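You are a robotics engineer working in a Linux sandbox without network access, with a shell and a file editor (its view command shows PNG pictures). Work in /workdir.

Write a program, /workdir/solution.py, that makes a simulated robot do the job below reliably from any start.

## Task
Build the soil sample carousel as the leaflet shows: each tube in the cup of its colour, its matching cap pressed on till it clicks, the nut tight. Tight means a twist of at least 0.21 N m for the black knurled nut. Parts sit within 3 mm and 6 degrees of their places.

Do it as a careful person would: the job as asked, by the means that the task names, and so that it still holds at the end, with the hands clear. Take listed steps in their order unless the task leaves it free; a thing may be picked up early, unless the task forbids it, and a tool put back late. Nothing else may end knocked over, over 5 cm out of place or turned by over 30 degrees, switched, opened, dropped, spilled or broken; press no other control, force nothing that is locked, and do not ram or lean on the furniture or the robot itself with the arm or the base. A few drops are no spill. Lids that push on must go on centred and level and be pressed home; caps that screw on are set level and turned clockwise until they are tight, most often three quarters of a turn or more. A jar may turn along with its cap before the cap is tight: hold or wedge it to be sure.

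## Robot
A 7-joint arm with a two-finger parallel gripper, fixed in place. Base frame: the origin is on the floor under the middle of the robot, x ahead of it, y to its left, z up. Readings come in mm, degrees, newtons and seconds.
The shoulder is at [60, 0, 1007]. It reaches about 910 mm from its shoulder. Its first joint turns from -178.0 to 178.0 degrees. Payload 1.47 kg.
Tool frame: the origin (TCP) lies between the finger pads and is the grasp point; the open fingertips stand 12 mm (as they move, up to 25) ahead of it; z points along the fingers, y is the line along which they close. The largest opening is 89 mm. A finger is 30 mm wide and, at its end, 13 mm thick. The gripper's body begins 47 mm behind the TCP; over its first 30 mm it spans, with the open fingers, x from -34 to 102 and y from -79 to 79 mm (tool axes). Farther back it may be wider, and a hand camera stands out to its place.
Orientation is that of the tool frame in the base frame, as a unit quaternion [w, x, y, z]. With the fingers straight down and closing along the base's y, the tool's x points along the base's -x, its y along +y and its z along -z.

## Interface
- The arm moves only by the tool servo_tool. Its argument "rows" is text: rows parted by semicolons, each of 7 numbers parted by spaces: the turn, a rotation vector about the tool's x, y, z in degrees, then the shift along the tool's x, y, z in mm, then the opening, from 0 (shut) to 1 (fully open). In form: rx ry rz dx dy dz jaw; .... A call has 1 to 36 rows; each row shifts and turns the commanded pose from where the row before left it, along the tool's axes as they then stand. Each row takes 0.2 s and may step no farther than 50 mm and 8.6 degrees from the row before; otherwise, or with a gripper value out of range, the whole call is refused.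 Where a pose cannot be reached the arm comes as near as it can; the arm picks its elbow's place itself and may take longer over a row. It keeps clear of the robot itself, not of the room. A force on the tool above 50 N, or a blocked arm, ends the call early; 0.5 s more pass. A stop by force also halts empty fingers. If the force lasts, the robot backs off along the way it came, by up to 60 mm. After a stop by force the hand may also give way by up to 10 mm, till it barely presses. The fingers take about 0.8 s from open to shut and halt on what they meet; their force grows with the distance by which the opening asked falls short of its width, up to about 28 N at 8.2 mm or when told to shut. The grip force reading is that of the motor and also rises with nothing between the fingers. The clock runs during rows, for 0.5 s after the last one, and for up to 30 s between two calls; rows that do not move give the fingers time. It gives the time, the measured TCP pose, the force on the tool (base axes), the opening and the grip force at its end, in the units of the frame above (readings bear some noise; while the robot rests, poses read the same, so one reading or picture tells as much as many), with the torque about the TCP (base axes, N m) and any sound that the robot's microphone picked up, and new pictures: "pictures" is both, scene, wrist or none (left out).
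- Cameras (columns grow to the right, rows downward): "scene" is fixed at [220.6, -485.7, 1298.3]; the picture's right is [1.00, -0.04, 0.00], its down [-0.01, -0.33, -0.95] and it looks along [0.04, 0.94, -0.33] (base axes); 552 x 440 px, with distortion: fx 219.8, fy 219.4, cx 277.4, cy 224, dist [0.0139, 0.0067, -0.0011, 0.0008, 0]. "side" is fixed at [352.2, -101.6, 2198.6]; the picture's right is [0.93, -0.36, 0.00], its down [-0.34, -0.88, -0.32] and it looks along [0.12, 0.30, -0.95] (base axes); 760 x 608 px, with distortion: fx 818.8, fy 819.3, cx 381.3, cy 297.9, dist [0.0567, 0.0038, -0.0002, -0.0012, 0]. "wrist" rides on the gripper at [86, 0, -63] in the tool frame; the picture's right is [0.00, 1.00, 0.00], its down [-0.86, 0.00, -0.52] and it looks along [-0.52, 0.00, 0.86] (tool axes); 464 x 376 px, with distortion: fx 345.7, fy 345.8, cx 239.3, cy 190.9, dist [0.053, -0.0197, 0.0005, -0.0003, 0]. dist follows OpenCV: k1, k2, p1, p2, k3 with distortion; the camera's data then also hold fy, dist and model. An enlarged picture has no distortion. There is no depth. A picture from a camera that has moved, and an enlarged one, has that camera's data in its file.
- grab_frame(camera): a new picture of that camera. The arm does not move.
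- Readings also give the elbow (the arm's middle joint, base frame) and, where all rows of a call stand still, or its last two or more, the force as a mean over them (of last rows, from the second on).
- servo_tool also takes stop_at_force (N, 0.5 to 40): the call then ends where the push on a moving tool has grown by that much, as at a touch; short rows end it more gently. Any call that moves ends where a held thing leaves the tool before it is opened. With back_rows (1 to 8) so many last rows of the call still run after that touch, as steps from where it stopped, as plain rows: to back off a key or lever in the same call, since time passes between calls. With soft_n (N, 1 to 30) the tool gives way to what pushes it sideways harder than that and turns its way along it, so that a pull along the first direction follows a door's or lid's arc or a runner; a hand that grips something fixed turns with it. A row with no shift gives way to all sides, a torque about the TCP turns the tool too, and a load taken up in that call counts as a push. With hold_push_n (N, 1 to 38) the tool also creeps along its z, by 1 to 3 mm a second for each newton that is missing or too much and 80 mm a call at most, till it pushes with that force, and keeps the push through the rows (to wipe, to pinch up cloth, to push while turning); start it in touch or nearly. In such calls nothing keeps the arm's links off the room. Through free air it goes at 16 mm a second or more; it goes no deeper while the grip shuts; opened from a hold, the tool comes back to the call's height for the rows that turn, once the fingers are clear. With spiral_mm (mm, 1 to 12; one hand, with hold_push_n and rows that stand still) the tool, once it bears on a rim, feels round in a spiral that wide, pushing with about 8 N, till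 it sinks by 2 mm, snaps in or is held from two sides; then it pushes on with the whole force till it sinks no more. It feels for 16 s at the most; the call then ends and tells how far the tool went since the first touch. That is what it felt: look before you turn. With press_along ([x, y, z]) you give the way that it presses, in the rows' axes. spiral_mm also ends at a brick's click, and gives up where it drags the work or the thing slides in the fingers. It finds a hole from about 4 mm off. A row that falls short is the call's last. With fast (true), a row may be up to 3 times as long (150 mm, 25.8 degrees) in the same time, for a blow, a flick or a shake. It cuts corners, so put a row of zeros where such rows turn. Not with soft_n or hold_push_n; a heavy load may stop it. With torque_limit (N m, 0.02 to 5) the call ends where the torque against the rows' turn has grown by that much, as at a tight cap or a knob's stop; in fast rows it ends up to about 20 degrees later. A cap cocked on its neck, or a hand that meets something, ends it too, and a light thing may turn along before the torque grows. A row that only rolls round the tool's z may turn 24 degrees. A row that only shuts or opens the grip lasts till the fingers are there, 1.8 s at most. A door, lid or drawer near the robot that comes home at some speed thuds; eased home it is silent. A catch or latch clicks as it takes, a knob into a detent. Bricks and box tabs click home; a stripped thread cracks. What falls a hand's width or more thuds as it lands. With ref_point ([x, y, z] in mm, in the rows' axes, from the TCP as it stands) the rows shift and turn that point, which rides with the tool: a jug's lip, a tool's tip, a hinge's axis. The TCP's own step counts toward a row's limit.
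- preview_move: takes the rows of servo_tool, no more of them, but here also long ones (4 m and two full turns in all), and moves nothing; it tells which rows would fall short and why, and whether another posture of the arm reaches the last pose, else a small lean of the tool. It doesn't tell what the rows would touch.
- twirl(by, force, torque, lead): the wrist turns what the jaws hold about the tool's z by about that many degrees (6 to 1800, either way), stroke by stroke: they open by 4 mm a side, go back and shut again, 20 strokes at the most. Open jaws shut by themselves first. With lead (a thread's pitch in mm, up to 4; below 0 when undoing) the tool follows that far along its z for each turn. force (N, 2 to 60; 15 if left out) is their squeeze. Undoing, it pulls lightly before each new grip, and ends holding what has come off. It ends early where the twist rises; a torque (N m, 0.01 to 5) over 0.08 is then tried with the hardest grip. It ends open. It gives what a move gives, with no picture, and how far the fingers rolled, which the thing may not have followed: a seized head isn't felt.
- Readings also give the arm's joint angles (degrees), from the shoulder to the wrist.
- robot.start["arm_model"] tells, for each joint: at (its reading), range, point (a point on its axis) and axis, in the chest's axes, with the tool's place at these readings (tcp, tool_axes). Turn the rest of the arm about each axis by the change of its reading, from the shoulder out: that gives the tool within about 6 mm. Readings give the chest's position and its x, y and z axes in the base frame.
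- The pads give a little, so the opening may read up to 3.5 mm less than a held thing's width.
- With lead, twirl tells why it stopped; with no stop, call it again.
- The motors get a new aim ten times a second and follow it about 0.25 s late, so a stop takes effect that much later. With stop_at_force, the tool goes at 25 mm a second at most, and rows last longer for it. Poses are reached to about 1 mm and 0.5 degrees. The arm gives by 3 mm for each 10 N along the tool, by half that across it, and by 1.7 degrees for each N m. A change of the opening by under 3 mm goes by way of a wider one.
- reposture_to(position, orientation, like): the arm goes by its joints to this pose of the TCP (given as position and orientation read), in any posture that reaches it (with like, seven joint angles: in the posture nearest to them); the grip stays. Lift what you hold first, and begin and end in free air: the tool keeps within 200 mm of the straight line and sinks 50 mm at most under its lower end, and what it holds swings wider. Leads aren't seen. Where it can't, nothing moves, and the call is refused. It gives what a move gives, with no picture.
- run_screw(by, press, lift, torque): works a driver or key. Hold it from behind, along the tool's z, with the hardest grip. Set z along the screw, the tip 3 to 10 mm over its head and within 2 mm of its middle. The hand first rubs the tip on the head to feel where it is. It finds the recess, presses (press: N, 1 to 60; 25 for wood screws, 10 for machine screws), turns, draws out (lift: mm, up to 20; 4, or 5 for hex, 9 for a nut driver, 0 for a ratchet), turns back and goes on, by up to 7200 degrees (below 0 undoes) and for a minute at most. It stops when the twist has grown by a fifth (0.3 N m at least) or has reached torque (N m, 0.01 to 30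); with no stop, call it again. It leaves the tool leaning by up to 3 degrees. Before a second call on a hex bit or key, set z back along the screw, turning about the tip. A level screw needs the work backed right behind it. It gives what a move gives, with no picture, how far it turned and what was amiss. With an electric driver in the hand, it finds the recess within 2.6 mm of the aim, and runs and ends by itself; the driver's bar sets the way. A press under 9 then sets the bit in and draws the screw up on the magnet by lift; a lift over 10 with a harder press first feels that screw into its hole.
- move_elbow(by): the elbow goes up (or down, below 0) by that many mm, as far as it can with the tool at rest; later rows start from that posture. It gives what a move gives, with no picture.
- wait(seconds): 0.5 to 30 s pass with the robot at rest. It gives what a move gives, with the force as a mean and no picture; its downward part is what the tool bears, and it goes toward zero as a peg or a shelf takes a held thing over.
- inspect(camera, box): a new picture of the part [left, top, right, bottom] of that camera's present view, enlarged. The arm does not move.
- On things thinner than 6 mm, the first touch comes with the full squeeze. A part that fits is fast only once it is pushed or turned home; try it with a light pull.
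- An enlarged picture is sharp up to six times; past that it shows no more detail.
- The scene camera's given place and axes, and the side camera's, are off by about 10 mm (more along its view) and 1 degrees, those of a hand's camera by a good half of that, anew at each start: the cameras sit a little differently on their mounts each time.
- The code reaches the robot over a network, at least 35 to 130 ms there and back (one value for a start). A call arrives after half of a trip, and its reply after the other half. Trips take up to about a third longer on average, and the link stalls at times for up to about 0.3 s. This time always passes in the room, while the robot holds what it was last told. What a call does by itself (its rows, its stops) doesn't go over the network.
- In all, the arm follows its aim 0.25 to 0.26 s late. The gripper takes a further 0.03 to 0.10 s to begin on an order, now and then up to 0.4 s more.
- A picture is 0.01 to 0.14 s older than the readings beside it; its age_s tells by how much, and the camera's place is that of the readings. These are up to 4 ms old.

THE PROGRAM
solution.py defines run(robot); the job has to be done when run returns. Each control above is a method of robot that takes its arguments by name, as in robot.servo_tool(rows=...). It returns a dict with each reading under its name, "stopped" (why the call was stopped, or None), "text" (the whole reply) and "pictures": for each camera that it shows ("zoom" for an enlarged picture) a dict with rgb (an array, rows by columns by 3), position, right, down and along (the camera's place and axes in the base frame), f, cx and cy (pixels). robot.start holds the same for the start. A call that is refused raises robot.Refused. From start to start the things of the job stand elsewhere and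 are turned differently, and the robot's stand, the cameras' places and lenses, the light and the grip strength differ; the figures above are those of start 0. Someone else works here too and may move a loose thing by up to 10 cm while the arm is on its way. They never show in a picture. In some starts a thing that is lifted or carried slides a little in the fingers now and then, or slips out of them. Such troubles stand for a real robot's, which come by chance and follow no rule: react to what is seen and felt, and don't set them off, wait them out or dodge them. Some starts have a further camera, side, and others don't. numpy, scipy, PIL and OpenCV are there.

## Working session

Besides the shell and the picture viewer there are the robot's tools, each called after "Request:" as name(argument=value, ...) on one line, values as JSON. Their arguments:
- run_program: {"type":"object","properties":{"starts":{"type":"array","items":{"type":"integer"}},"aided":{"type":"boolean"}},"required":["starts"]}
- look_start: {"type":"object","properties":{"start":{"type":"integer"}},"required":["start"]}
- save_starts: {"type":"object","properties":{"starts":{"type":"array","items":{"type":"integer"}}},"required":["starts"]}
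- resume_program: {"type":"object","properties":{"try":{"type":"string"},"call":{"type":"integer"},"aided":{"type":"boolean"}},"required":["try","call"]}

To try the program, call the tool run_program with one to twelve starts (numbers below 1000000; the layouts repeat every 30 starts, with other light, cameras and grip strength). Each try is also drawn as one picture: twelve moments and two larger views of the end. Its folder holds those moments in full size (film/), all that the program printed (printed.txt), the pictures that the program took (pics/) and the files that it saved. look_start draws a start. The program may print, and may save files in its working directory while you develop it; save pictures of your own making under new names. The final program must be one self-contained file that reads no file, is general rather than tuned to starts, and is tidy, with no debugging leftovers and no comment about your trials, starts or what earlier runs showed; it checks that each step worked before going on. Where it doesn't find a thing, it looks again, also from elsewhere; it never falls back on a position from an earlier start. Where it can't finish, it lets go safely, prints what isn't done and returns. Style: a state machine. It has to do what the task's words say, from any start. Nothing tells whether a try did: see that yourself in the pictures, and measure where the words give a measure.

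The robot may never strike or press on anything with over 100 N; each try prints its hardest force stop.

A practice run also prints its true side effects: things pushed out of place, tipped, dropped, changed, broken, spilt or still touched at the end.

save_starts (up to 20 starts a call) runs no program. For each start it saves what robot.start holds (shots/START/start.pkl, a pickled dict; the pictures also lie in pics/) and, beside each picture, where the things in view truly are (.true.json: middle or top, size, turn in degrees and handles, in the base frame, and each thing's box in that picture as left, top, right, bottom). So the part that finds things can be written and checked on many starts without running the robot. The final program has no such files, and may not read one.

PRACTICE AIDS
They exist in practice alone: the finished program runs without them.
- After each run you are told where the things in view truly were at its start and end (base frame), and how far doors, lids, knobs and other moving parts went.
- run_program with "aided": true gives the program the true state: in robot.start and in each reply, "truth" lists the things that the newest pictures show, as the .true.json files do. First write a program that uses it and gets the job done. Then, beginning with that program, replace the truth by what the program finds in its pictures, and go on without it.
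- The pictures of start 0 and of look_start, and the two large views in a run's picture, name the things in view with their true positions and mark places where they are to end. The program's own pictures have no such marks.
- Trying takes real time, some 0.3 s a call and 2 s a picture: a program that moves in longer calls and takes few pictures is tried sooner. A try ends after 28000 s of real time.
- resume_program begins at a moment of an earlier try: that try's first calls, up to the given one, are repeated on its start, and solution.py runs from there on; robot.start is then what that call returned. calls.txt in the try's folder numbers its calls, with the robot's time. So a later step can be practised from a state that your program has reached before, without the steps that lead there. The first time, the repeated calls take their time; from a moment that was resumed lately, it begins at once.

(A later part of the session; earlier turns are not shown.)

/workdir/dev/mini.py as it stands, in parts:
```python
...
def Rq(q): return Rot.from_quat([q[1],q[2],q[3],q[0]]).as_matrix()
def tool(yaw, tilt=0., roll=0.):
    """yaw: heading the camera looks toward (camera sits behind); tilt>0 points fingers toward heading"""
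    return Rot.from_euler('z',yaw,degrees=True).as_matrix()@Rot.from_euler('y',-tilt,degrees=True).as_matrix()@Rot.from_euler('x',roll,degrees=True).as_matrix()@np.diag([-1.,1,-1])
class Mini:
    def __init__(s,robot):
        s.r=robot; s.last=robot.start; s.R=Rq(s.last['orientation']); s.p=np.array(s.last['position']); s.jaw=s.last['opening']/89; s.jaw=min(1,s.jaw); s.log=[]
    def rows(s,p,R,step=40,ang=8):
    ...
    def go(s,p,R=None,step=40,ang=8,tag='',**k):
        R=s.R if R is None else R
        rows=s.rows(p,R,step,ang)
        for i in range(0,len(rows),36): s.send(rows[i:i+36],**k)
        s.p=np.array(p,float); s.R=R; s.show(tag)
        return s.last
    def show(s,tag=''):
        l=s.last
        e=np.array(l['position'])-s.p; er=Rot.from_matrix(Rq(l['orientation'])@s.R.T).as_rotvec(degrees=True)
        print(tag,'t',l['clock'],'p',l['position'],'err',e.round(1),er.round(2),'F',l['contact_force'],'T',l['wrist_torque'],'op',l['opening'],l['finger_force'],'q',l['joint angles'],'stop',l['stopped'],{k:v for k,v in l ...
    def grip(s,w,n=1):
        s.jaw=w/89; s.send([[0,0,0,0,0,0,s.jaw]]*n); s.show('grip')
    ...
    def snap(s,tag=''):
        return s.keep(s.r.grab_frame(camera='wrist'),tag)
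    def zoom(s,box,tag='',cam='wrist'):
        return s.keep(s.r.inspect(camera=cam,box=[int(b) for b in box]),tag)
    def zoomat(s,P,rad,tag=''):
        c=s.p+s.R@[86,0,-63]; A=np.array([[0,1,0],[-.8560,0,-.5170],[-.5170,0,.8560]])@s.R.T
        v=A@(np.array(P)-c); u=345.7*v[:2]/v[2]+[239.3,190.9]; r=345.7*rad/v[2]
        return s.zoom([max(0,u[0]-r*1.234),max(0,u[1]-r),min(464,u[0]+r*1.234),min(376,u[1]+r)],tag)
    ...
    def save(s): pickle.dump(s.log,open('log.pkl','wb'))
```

```bash
cd /workdir; python3 - <<'E'
import pickle,numpy as np,cv2
L=pickle.load(open('runs/005_start0/log.pkl','rb'))
print([(l['tag'],l['pic']['rgb'].shape) for l in L[:4]], L[1]['pic']['f'])
g=[L[0],L[1],L[3],L[-5],L[-3],L[-1]]
ims=[cv2.resize(l['pic']['rgb'],(464,376),interpolation=cv2.INTER_AREA) for l in g]
cv2.imwrite('pics/t.png',np.vstack([np.hstack(ims[:3]),np.hstack(ims[3:])])[...,::-1])
E
```

```text
[('plate', (376, 464, 3)), ('platez', (380, 464, 3)), ('plate', (376, 464, 3)), ('platez', (380, 464, 3))] 630.8
```

View /workdir/pics/t.png

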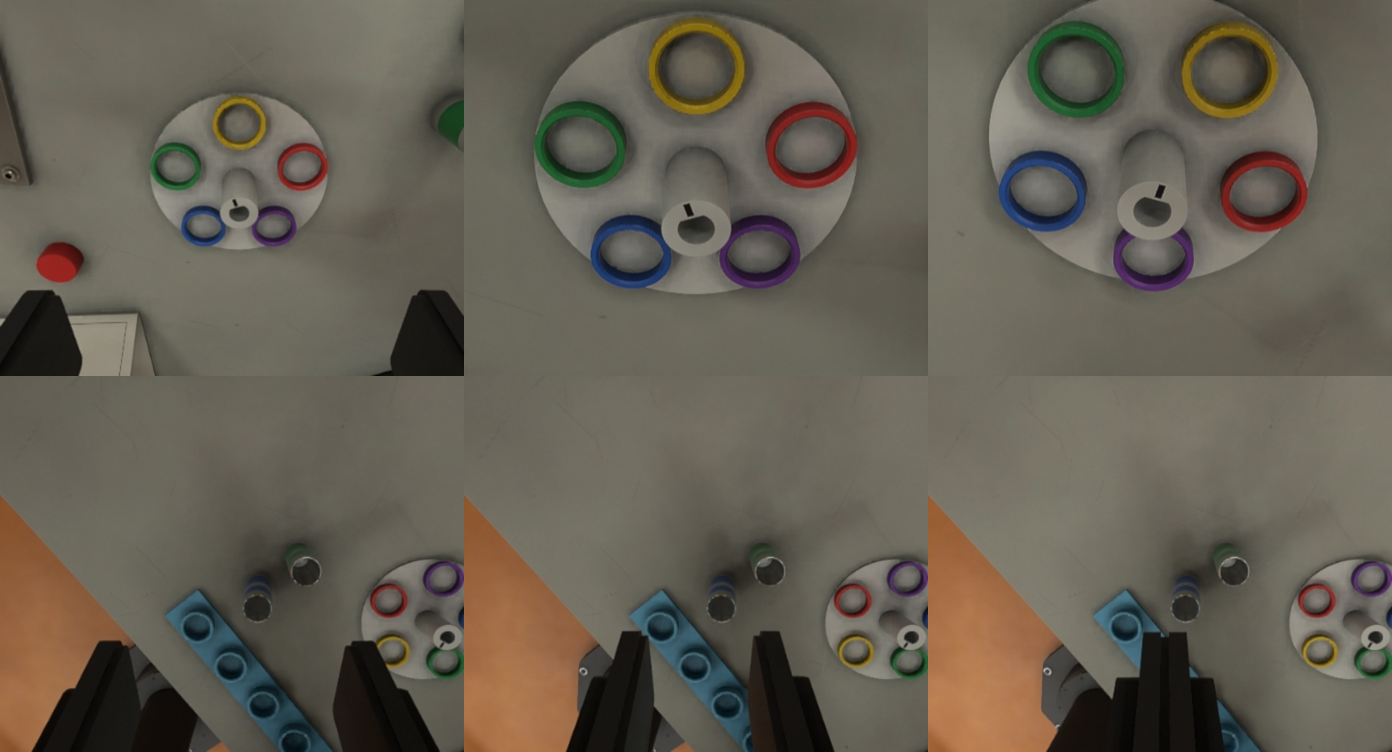

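```bash
cd /workdir; cat >> dev/mini.py <<'E'
def unit(v): return v/np.linalg.norm(v,axis=-1,keepdims=True)
def ik(p,R,S=np.array([60,0,1007.])):
    z=R[:,2]; F=np.array(p)-247*z-S; L1=np.hypot(293,52.5); L2=np.hypot(342.5,77.5)
    f=unit(F*[1,1,0])
    for i in range(12):
        fp=unit(f-z*(f@z)); W=F-76*fp; r=np.hypot(*W[:2]); d=np.linalg.norm(W); q1=np.arctan2(W[1],W[0])
        dd=min(d,L1+L2); a=np.arctan2(r,W[2])
        a2=a-np.arccos((L1**2+dd**2-L2**2)/(2*L1*dd)-1e-12)-np.arctan2(52.5,293)
        a4=a+np.arccos((L2**2+dd**2-L1**2)/(2*L2*dd)-1e-12)+np.arctan2(77.5,342.5)
        f=np.array([np.sin(a4)*np.cos(q1),np.sin(a4)*np.sin(q1),np.cos(a4)])
    ax4=np.array([-np.sin(q1),np.cos(q1),0]); ax6=unit(np.cross(f,z))
    q5=np.arctan2(np.cross(ax4,ax6)@f,ax4@ax6); q6=np.arccos(f@z); q7=np.arctan2(np.cross(fp,R[:,0])@z,fp@R[:,0])
    return np.degrees([q1,a2,0,a4-a2,q5,q6,q7]), L1+L2-d
def jump(s,p,R,tag=''):
    q,sl=ik(p,R)
    if sl<3 or abs(q[6])>168: print('skip',tag,q.round(),sl); return False
    x,y,z,w=Rot.from_matrix(R).as_quat(); t=time.time(); c=s.last['clock']
    try: s.last=s.r.reposture_to(position=[float(v) for v in p],orientation=[w,x,y,z],like=[float(v) for v in q])
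    except s.r.Refused as e: print('refused',tag,e); return False
    s.p=np.array(p,float); s.R=R
    e=np.array(s.last['position'])-s.p; er=Rot.from_matrix(Rq(s.last['orientation'])@s.R.T).as_rotvec(degrees=True)
    print(tag,'jump %.1fs sim %.1f'%(time.time()-t,s.last['clock']-c),e.round(1),er.round(2),'dq',(np.array(s.last['joint angles'])-q).round(1),s.last['stopped'])
    return True
def jview(s,P,dist,yaw,tilt=0,roll=0,tag=''):
    R=tool(yaw,tilt,roll); c=np.array(P)-dist*(R@[-.517,0,.856]); return s.jump(c-R@[86,0,-63],R,tag)
def err(s,tag=''):
    l=s.last; e=np.array(l['position'])-s.p; er=Rot.from_matrix(Rq(l['orientation'])@s.R.T).as_rotvec(degrees=True)
    print(tag,e.round(1),er.round(2),'q3',l['joint angles'][2],'F',l['contact_force'],'T',l['wrist_torque'],'op',l['opening'],l['finger_force'],l['stopped'] or '',{k:v for k,v in l.items() if k not in('clock','position','orientation','contact_force','wrist_torque','opening','finger_force','joint angles','stopped','text','pictures','truth','elbow','chest position','chest axes',"joints allow a turn about the tool's z of")} or '')
def pause(s,t=0.5): s.last=s.r.wait(seconds=t)
Mini.jump=jump; Mini.jview=jview; Mini.show=err; Mini.pause=pause
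E
python3 - <<'E'
import sys; sys.path.insert(0,'/workdir/dev')
from mini import *
import json,cv2
for i in (0,1,4,7):
    s=pickle.load(open(f'/workdir/shots/{i}/start.pkl','rb')); print(ik(s['position'],Rq(s['orientation']))[0].round(1), s['joint angles'])
c=json.load(open('/workdir/runs/004_start0/pics/006_zoom.json'))
def ray(u,v,z):
    d=np.array(c['right'])*(u-c['cx'])/c['f']+np.array(c['down'])*(v-c['cy'])/c['f']+c['along']; return np.array(c['position'])+d*(z-c['position'][2])/d[2]
P=[ray(*uv,746) for uv in ((283,48),(669,201),(503,572),(108,412))]
off=np.array([520,358,821])-ray(494,329,821); print(off, np.mean(P,0)+off, [np.linalg.norm(P[i]-P[i-1]) for i in range(4)])
E
cat dev/mini.py > solution.py; cat >> solution.py <<'E'
def run(robot):
    m=Mini(robot)
    m.jump([400,400,1000],tool(-135),'j')
    m.pause(); m.show('rest'); m.pause(); m.show('rest')
    for d in ([0.3,0,0],[0.3,0,0],[-0.3,0,0],[0,0.5,0],[0,0,0.5],[0,0,-50],[0,0,50],[100,-100,0],[-100,100,0]):
        m.go(m.p+d,tag=str(d)); m.pause(); m.show('   rest')
    m.go(m.p+[50,0,0],tool(-90,-20),tag='rot'); m.pause(); m.show('   rest')
    P=[386,595,760]
    for yaw,tilt,d in ((30,0,220),(-40,-20,220),(-120,-30,220),(-120,-10,260),(-190,-15,220),(-260,0,220),(90,15,280),(-120,-55,240)):
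        if m.jview(P,d,yaw,tilt,tag='plate'): m.pause(); m.snap('plate'); m.zoomat(P,68,'platez'); m.zoomat([386,595,784],22,'hub')
    m.jump([400,480,1020],tool(-120))
    B=[490,395,820]
    for yaw,tilt,d in ((-140,-30,300),(-140,0,260),(-60,0,260),(10,15,280),(80,15,280),(140,0,260)):
        if m.jview(B,d,yaw,tilt,tag='base'): m.pause(); m.snap('base'); m.zoomat([490,395,790],40,'motor'); m.zoomat([490,395,900],35,'tip')
    m.jump([480,200,1020],tool(-150))
    for name,P,rad in (('grey',[694,337,760],68),('star',[853,243,750],58),('collar',[499,246,745],22),('nut',[555,139,750],24),('cap',[615,235,748],24),('tube',[403,271,778],48)):
        for yaw,tilt,d in ((-155,-30,220),(-20,5,220),(60,15,240),(-100,-10,220)):
            if m.jview(P,d,yaw,tilt,tag=name): m.pause(); m.zoomat(P,rad,name)
    m.jump([450,0,1100],tool(-180))
    for yaw in (-180,-90):
        m.jump([400,-100,1150],tool(yaw))
        for w in (89,45,26,0):
            m.grip(w); m.zoom([300,170,440,320],'hand%d'%w,'scene')
    m.save()
E
```

```text
[  79.3   -8.1    0.   100.1    0.    88.  -100.7] [78.5, -8.2, 0.7, 100.2, 0.1, 88.0, -100.8]
[  40.9   -0.8    0.    80.7   -0.   100.1 -139.1] [39.8, -0.8, 1.1, 80.7, 0.0, 100.1, -139.1]
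[  64.6   -2.2    0.    79.4    0.   102.8 -115.4] [64.0, -2.2, 0.6, 79.5, 0.0, 102.8, -115.4]
[  45.2   -3.     0.    91.9   -0.    91.1 -134.8] [44.2, -3.0, 0.9, 92.0, 0.0, 91.0, -134.9]
[-8.32083665  1.56203092  0.        ] [501.18969508 402.83222039 746.        ] [np.float64(138.96991436260438), np.float64(138.90150677933187), np.float64(138.47523557474503), np.float64(138.87329533939925)]
```

```bash
cd /workdir; sed -i 's/490,395/501,403/g; s/\[300,170,440,320\]/[300,160,430,255]/' solution.py
```

```text
(no output)
```

Request:
run_program(starts=[0])

```text
start 0: the program ran to its end; ended at 207 s after 172 calls; force stops 0; side effects: none; picture: runs/006_start0/film.png
truly, at the start (base frame, mm): brass collar middle [499.0, 246.0, 744.0], turned -73.0 degrees; white cup plate middle [386.0, 595.0, 762.0], turned -112.0 degrees; grey guide plate middle [694.0, 337.0, 761.0], turned -124.0 degrees; orange star keeper middle [853.0, 243.0, 750.0], turned -142.0 degrees; red sample tube middle [403.0, 271.0, 777.0], turned -142.0 degrees; yellow sample tube middle [520.0, 358.0, 783.0], turned 5.0 degrees; green sample tube middle [248.0, 646.0, 777.0], turned -167.0 degrees; blue sample tube middle [213.0, 610.0, 777.0], turned -71.0 degrees; purple sample tube middle [385.0, 344.0, 777.0], turned 92.0 degrees; red tube cap middle [545.0, 559.0, 747.0], turned -15.0 degrees; yellow tube cap middle [646.0, 467.0, 747.0], turned -116.0 degrees; green tube cap middle [708.0, 33.0, 747.0], turned -120.0 degrees; blue tube cap middle [615.0, 235.0, 747.0], turned 176.0 degrees; purple tube cap middle [563.0, 299.0, 747.0], turned -3.0 degrees; black knurled nut middle [555.0, 139.0, 750.0], turned 157.0 degrees
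truly, at the end (base frame, mm): brass collar middle [499.0, 246.0, 744.0], turned -73.0 degrees; white cup plate middle [386.0, 595.0, 762.0], turned -112.0 degrees; grey guide plate middle [694.0, 337.0, 761.0], turned -124.0 degrees; orange star keeper middle [853.0, 243.0, 750.0], turned -142.0 degrees; red sample tube middle [403.0, 271.0, 777.0], turned -142.0 degrees; yellow sample tube middle [520.0, 358.0, 783.0], turned 5.0 degrees; green sample tube middle [248.0, 646.0, 777.0], turned -167.0 degrees; blue sample tube middle [213.0, 610.0, 777.0], turned -71.0 degrees; purple sample tube middle [385.0, 344.0, 777.0], turned 92.0 degrees; red tube cap middle [545.0, 559.0, 747.0], turned -15.0 degrees; yellow tube cap middle [646.0, 467.0, 747.0], turned -116.0 degrees; green tube cap middle [708.0, 33.0, 747.0], turned -120.0 degrees; blue tube cap middle [615.0, 235.0, 747.0], turned 176.0 degrees; purple tube cap middle [563.0, 299.0, 747.0], turned -3.0 degrees; black knurled nut middle [555.0, 139.0, 750.0], turned 157.0 degrees
 0.16] dq [-4.6 -0.   4.7  0.1 -1.   0.   0.6] None
nut jump 2.2s sim 5.7 [-0.3 -0.2 -0. ] [ 0.15 -0.01 -0.34] dq [ 8.3 -0.  -8.4  0.1  0.4 -0.  -0.1] None
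nut jump 1.7s sim 4.6 [ 0.  0. -0.] [0.03 0.13 0.08] dq [-2.5  0.1  2.5 -0.1 -0.8  0.   0.5] None
cap jump 1.0s sim 2.2 [-0.7 -0.2 -0. ] [ 0.17  0.   -0.2 ] dq [-1.  -0.9 -3.   2.5 24.  -1.8 21.3] None
cap jump 1.3s sim 3.3 [0.3 0.  0.3] [-0.05  0.    0.05] dq [-1.8  0.1  2.1 -0.1 -1.1  0.2  0.6] None
cap jump 2.3s sim 5.8 [ 0.4 -0.3 -0.4] [-0.02 -0.   -0.1 ] dq [ 3.7  0.2 -3.9 -0.1  1.6  0.2 -1. ] None
cap jump 1.6s sim 4.6 [-0.2 -0.2 -0. ] [-0.15  0.   -0.1 ] dq [-1.1  0.   1.4  0.1 -1.2 -0.1  0.9] None
tube jump 1.2s sim 3.1 [-0.2  0.3  0.1] [ 0.03 -0.14 -0.02] dq [ 3.4 -0.4 -1.7  0.9 -7.1  0.3 -5.9] None
tube jump 1.1s sim 4.0 [-0.1  0.   0.6] [ 0.17 -0.04  0.06] dq [ 3.5 -0.3 -3.4  0.2 -0.4 -0.2  0.3] None
tube jump 1.9s sim 5.8 [-0.1  0.2  0.1] [-0.29 -0.04  0.14] dq [-3.7  0.1  4.  -0.1  2.1  0.3 -1.7] None
tube jump 1.6s sim 4.7 [ 0.  -0.4  0.4] [-0.21  0.09 -0.18] dq [ 1.7 -0.  -1.6 -0.1 -0.6  0.1  0.6] None
 jump 0.8s sim 2.0 [ 0.  -0.6 -0.1] [0.11 0.   0.23] dq [ 0.3 -0.  -0.4  0.   0.  -0.  -0.2] None
 jump 0.7s sim 1.3 [-0.7 -0.9 -0.3] [ 0.23 -0.23 -0.  ] dq [ 2.9 -0.2 -2.4  0.2 -0.6 -0.2  0.6] None
grip [0.2 0.2 0. ] [ 0.11 -0.11  0.11] q3 -2.3 F [1.4, -0.2, 0.3] T [-0.03, -0.01, -0.02] op 88.9 0.0  {'mean force': [-0.04, -0.26, -0.33]}
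grip [0.2 0.2 0. ] [ 0.11 -0.11  0.11] q3 -2.3 F [1.3, -0.5, -0.8] T [-0.01, 0.02, 0.02] op 45.2 0.0  {'mean force': [0.01, -0.07, 0.14]}
grip [0.2 0.2 0. ] [ 0.11 -0.11  0.11] q3 -2.3 F [-0.1, 0.7, 0.3] T [-0.04, -0.02, 0.0] op 25.9 0.0  {'mean force': [-0.33, 0.03, -0.04]}
grip [0.2 0.2 0. ] [ 0.11 -0.11  0.11] q3 -2.3 F [0.4, 0.6, -0.8] T [0.01, 0.0, 0.0] op 0.2 22.4  {'mean force': [-0.16, 0.13, 0.02]}
 jump 0.9s sim 2.7 [ 0.2 -0.2 -0.2] [ 0.16  0.   -0.  ] dq [ 3.8  0.  -3.  -0.1 -0.9  0.   1. ] None
grip [ 0.3 -0.3 -0.1] [ 0.16  0.   -0.16] q3 -3.0 F [-0.1, -0.7, -0.5] T [0.01, -0.06, 0.0] op 88.2 0.0  {'mean force': [-0.01, -0.01, -0.13]}
grip [ 0.3 -0.3 -0.1] [ 0.16  0.   -0.16] q3 -3.0 F [-0.9, 0.7, 0.3] T [0.0, 0.0, -0.01] op 45.1 0.0  {'mean force': [-0.12, 0.01, -0.07]}
grip [ 0.3 -0.3 -0.1] [ 0.16  0.   -0.16] q3 -3.0 F [-0.5, -0.3, 1.2] T [0.0, 0.0, -0.03] op 25.5 0.0  {'mean force': [0.0, -0.12, 0.07]}
grip [ 0.3 -0.3 -0.1] [ 0.16  0.   -0.16] q3 -3.0 F [-0.2, 0.4, -1.2] T [0.03, -0.01, 0.01] op 0.0 22.6  {'mean force': [0.04, -0.03, -0.02]}
```

```bash
cd /workdir; d=$(ls -d runs/*/ | tail -1); echo $d; cat $d/printed.txt | cut -c1-170 | sed 's/ F \[.*op/ op/' | head -75
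```

```text
runs/006_start0/
j jump 0.8s sim 2.9 [-0.2 -0.1 -0.2] [0.02 0.26 0.03] dq [ 0.9  0.1 -1.  -0.   0.4  0.1 -0.4] None
rest [-0.5  0.   0.1] [0.06 0.15 0.28] q3 -1.0 op 88.9 0.1  {'mean force': [0.03, 0.04, -0.18]}
rest [-0.4  0.   0.1] [0.06 0.15 0.28] q3 -1.0 op 88.9 0.0  {'mean force': [0.05, -0.08, -0.22]}
[0.3, 0, 0] [-0.8  0.1  0.1] [0.06 0.15 0.28] q3 -1.0 op 88.9 0.1  
   rest [-0.7  0.   0.1] [0.06 0.15 0.28] q3 -1.0 op 88.9 0.1  {'mean force': [-0.15, 0.02, -0.21]}
[0.3, 0, 0] [0.1 0.1 0.1] [0.06 0.15 0.18] q3 -1.1 op 88.9 0.2  
   rest [-0.1  0.1  0. ] [0.02 0.26 0.28] q3 -1.0 op 88.9 0.1  {'mean force': [0.0, 0.16, -0.02]}
[-0.3, 0, 0] [0.2 0.1 0. ] [0.02 0.26 0.28] q3 -1.1 op 88.9 0.0  
   rest [0.2 0.1 0. ] [0.02 0.26 0.28] q3 -1.0 op 88.9 0.1  {'mean force': [0.07, 0.07, -0.09]}
[0, 0.5, 0] [ 0.3 -0.4  0. ] [0.02 0.26 0.28] q3 -1.1 op 88.9 0.1  
   rest [ 0.2 -0.4  0. ] [0.02 0.26 0.28] q3 -1.0 op 88.9 0.0  {'mean force': [-0.11, -0.06, 0.05]}
[0, 0, 0.5] [0.2 0.8 0.9] [0.02 0.26 0.28] q3 -1.0 op 88.9 0.1  
   rest [0.2 0.7 0.6] [0.02 0.26 0.28] q3 -1.0 op 88.9 0.0  {'mean force': [-0.24, 0.23, -0.09]}
[0, 0, -50] [-0.5 -0.3  0.1] [0.02 0.26 0.28] q3 -0.6 op 88.9 0.0  
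   rest [-0.5 -0.3  0.3] [0.02 0.26 0.28] q3 -0.6 op 88.9 0.0  {'mean force': [-0.18, -0.05, -0.12]}
[0, 0, 50] [-0.1 -0.3  0.1] [0.06 0.15 0.18] q3 -0.3 op 88.9 0.0  
   rest [-0.2 -0.1  0. ] [0.06 0.15 0.28] q3 -0.3 op 88.9 0.1  {'mean force': [0.15, -0.01, 0.15]}
[100, -100, 0] [-1.2  0.7 -0.2] [0.06 0.15 0.18] q3 -5.9 op 88.9 0.1  
   rest [-0.9  0.1 -0.3] [-0.04  0.11  0.03] q3 -6.0 op 88.9 0.0  {'mean force': [0.04, 0.23, -0.18]}
[-100, 100, 0] [-0.8 -0.8  0.6] [-0.19  0.17  0.03] q3 1.1 op 88.9 0.2  
   rest [-0.7 -0.9  0.6] [-0.04  0.11  0.13] q3 1.1 op 88.9 0.1  {'mean force': [-0.19, 0.42, 0.09]}
rot [ 0.3 -0.1  0.4] [ 0.12 -0.24 -0.04] q3 1.9 op 88.9 0.0  
   rest [ 0.3 -0.4  0.4] [ 0.11 -0.2  -0.28] q3 1.9 op 88.9 0.0  {'mean force': [-0.15, -0.15, 0.31]}
plate jump 0.7s sim 2.5 [ 0.3  0.2 -0. ] [-0.11 -0.03  0.02] dq [-2.8  0.3  4.3 -0.3 -3.2  0.3  1.7] None
plate jump 0.5s sim 2.1 [-0.1 -0.   0.4] [ 0.01 -0.16 -0.02] dq [-1.2 -0.1  2.1  0.3 -1.7 -0.5  0.7] None
plate jump 0.7s sim 3.2 [ 0.1 -0.4 -0.4] [ 0.16  0.13 -0.08] dq [ 1.3  0.1 -1.3  0.1  2.1 -0.1 -1.5] None
plate jump 0.5s sim 2.2 [-0.5  0.4 -0.4] [0.05 0.22 0.15] dq [ 0.1  0.1 -0.1  0.   0.4 -0.1 -0.3] None
plate jump 0.7s sim 2.8 [-0.   0.4 -0.1] [-0.16  0.14 -0.09] dq [ 0.3  0.3 -0.5 -0.5  0.5  0.4 -0.3] None
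plate jump 0.6s sim 2.4 [-0.  -0.1  0.1] [-0.09  0.07 -0.02] dq [ 1.1  0.1 -1.7 -0.2  1.3  0.3 -0.6] None
plate jump 0.5s sim 1.9 [-0.5 -0.4  0.1] [-0.05 -0.02  0.16] dq [ 0.1 -0.1 -0.1  0.1  0.1 -0.1 -0.3] None
skip plate [  61.   17.    0.  120. -175.   12.  176.] 218.45823726140668
 jump 1.4s sim 4.0 [-0.1 -0.3  0.1] [-0.06  0.1   0.1 ] dq [-1.3  0.1  1.7 -0.1 -0.6  0.2  0.2] None
base jump 1.3s sim 1.8 [-0.2 -0.3 -0.2] [ 0.09 -0.05 -0.05] dq [ 4.  -0.1 -4.   0.2 -0.4 -0.2  0.4] None
base jump 0.9s sim 2.4 [-0.7 -0.1  0.2] [ 0.04 -0.11 -0.01] dq [-0.8 -0.2  1.4  0.3 -0.8 -0.2  0.5] None
base jump 1.0s sim 2.6 [-0.4  0.3  0. ] [-0.21 -0.14  0.25] dq [-1.8  0.1  2.5 -0.1 -1.4  0.2  0.7] None
base jump 0.8s sim 2.3 [ 0.2  0.1 -0.4] [ 0.18 -0.09  0.09] dq [-7.3 -0.   7.2  0.2  0.1 -0.4 -0.1] None
base jump 2.5s sim 6.1 [ 0.6  0.  -0.1] [ 0.01  0.01 -0.06] dq [ 1.4  0.1 -1.5 -0.1  0.1 -0.  -0.1] None
base jump 0.9s sim 2.2 [-0.4  0.4 -0.6] [-0.15 -0.07  0.23] dq [-0.4 -0.   0.7  0.2 -0.6 -0.2  0.2] None
 jump 1.1s sim 2.8 [-0.2 -0.9  0.4] [ 0.33  0.09 -0.09] dq [-2.3 -0.1  2.   0.1  0.4 -0.  -0.3] None
grey jump 1.5s sim 1.9 [-0.1  0.1  0.3] [-0.05  0.07  0.11] dq [ 0.7  0.  -0.6 -0.2  1.2  0.3 -1. ] None
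grey jump 1.7s sim 3.6 [-0.6  0.4  0.6] [ 0.02 -0.24  0.06] dq [-1.3 -0.2  2.4  0.4 -2.1 -0.2  1. ] None
grey jump 2.5s sim 6.0 [-0.1  0.1  0.1] [-0.13 -0.08  0.05] dq [ 0.6 -0.  -0.6 -0.   0.1  0.  -0. ] None
grey jump 2.0s sim 4.7 [ 0.1 -0.5  0.1] [ 0.09 -0.11 -0.03] dq [-1.4 -0.3  2.8  0.7 -2.4 -0.6  0.9] None
star jump 0.9s sim 1.9 [ 0.3 -0.6 -0. ] [ 0.14 -0.   -0.09] dq [ 0.6  0.2 -1.  -0.2  1.4  0.2 -0.8] None
skip star [  20.   71.    0.   23.   -3.   82. -140.] -65.58738179179898
skip star [ 10.  71.   0.  23.  12.  76. 128.] -18.077159212441188
skip star [ 15.  71.   0.  23.   9.  82. -66.] -96.52264967676399
collar jump 1.3s sim 2.7 [-0.4 -0.3 -0.4] [0.09 0.1  0.03] dq [  9.4  -5.   -2.2  13.5 -44.7  -9.  -63.2] None
collar jump 1.7s sim 3.8 [-0.5 -0.1  0.1] [-0.2  -0.2   0.05] dq [-0.6 -0.   0.7  0.1 -0.5 -0.1  0.5] None
collar jump 2.5s sim 5.8 [ 0.1  0.1 -0. ] [ 0.19  0.12 -0.17] dq [ 4.6  0.  -4.7  0.  -0.2 -0.1  0.2] None
collar jump 1.8s sim 4.6 [-0.1 -0.3 -0.2] [ 0.26  0.05 -0.09] dq [-5.1  0.   5.1  0.1 -0.9 -0.2  0.6] None
nut jump 1.0s sim 1.6 [ 0.  -0.5  0.8] [ 0.14 -0.   -0.09] dq [-7.3 -3.7  2.5  9.9 35.7 -4.9 43.6] None
nut jump 1.2s sim 2.7 [-0.1 -0.3  0.6] [-0.19 -0.09  0.16] dq [-4.6 -0.   4.7  0.1 -1.   0.   0.6] None
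nut jump 2.2s sim 5.7 [-0.3 -0.2 -0. ] [ 0.15 -0.01 -0.34] dq [ 8.3 -0.  -8.4  0.1  0.4 -0.  -0.1] None
nut jump 1.7s sim 4.6 [ 0.  0. -0.] [0.03 0.13 0.08] dq [-2.5  0.1  2.5 -0.1 -0.8  0.   0.5] None
cap jump 1.0s sim 2.2 [-0.7 -0.2 -0. ] [ 0.17  0.   -0.2 ] dq [-1.  -0.9 -3.   2.5 24.  -1.8 21.3] None
cap jump 1.3s sim 3.3 [0.3 0.  0.3] [-0.05  0.    0.05] dq [-1.8  0.1  2.1 -0.1 -1.1  0.2  0.6] None
cap jump 2.3s sim 5.8 [ 0.4 -0.3 -0.4] [-0.02 -0.   -0.1 ] dq [ 3.7  0.2 -3.9 -0.1  1.6  0.2 -1. ] None
cap jump 1.6s sim 4.6 [-0.2 -0.2 -0. ] [-0.15  0.   -0.1 ] dq [-1.1  0.   1.4  0.1 -1.2 -0.1  0.9] None
tube jump 1.2s sim 3.1 [-0.2  0.3  0.1] [ 0.03 -0.14 -0.02] dq [ 3.4 -0.4 -1.7  0.9 -7.1  0.3 -5.9] None
tube jump 1.1s sim 4.0 [-0.1  0.   0.6] [ 0.17 -0.04  0.06] dq [ 3.5 -0.3 -3.4  0.2 -0.4 -0.2  0.3] None
tube jump 1.9s sim 5.8 [-0.1  0.2  0.1] [-0.29 -0.04  0.14] dq [-3.7  0.1  4.  -0.1  2.1  0.3 -1.7] None
tube jump 1.6s sim 4.7 [ 0.  -0.4  0.4] [-0.21  0.09 -0.18] dq [ 1.7 -0.  -1.6 -0.1 -0.6  0.1  0.6] None
 jump 0.8s sim 2.0 [ 0.  -0.6 -0.1] [0.11 0.   0.23] dq [ 0.3 -0.  -0.4  0.   0.  -0.  -0.2] None
 jump 0.7s sim 1.3 [-0.7 -0.9 -0.3] [ 0.23 -0.23 -0.  ] dq [ 2.9 -0.2 -2.4  0.2 -0.6 -0.2  0.6] None
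grip [0.2 0.2 0. ] [ 0.11 -0.11  0.11] q3 -2.3 op 88.9 0.0  {'mean force': [-0.04, -0.26, -0.33]}
grip [0.2 0.2 0. ] [ 0.11 -0.11  0.11] q3 -2.3 op 45.2 0.0  {'mean force': [0.01, -0.07, 0.14]}
grip [0.2 0.2 0. ] [ 0.11 -0.11  0.11] q3 -2.3 op 25.9 0.0  {'mean force': [-0.33, 0.03, -0.04]}
grip [0.2 0.2 0. ] [ 0.11 -0.11  0.11] q3 -2.3 op 0.2 22.4  {'mean force': [-0.16, 0.13, 0.02]}
 jump 0.9s sim 2.7 [ 0.2 -0.2 -0.2] [ 0.16  0.   -0.  ] dq [ 3.8  0.  -3.  -0.1 -0.9  0.   1. ] None
grip [ 0.3 -0.3 -0.1] [ 0.16  0.   -0.16] q3 -3.0 op 88.2 0.0  {'mean force': [-0.01, -0.01, -0.13]}
grip [ 0.3 -0.3 -0.1] [ 0.16  0.   -0.16] q3 -3.0 op 45.1 0.0  {'mean force': [-0.12, 0.01, -0.07]}
grip [ 0.3 -0.3 -0.1] [ 0.16  0.   -0.16] q3 -3.0 op 25.5 0.0  {'mean force': [0.0, -0.12, 0.07]}
grip [ 0.3 -0.3 -0.1] [ 0.16  0.   -0.16] q3 -3.0 op 0.0 22.6  {'mean force': [0.04, -0.03, -0.02]}
```

```bash
cd /workdir; cat > dev/sheet.py <<'E'
import pickle,numpy as np,cv2,sys
def sheet(ims,cols,out='/workdir/pics/t.png',size=(464,376),labels=None):
    o=[]
    for i,im in enumerate(ims):
        s=min(size[0]/im.shape[1],size[1]/im.shape[0]); im=cv2.resize(im,None,fx=s,fy=s,interpolation=cv2.INTER_AREA if s<1 else cv2.INTER_CUBIC)
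        c=np.zeros((size[1],size[0],3),np.uint8); im=im[:size[1],:size[0]]; c[:im.shape[0],:im.shape[1]]=im
        if labels: cv2.putText(c,str(labels[i]),(3,13),0,.45,(255,255,0),1)
        o.append(c)
    while len(o)%cols: o.append(np.zeros_like(o[0]))
    cv2.imwrite(out,np.vstack([np.hstack(o[i:i+cols]) for i in range(0,len(o),cols)])[...,::-1])
E
python3 - <<'E'
import sys; sys.path.insert(0,'dev')
from sheet import *
L=pickle.load(open('runs/006_start0/log.pkl','rb'))
g=lambda t:[l['pic']['rgb'] for l in L if l['tag'].startswith(t)]
sheet(g('motor')[:3]+g('tip')[:3]+g('motor')[3:]+g('tip')[3:],3,size=(464,330))
sheet(g('hand'),4,'pics/t2.png',size=(400,300))
sheet(g('collar')[:3]+g('nut')[:3]+g('cap')[:3]+g('tube')[:3],3,'pics/t3.png',size=(400,324))
E
```

```text
(no output)
```

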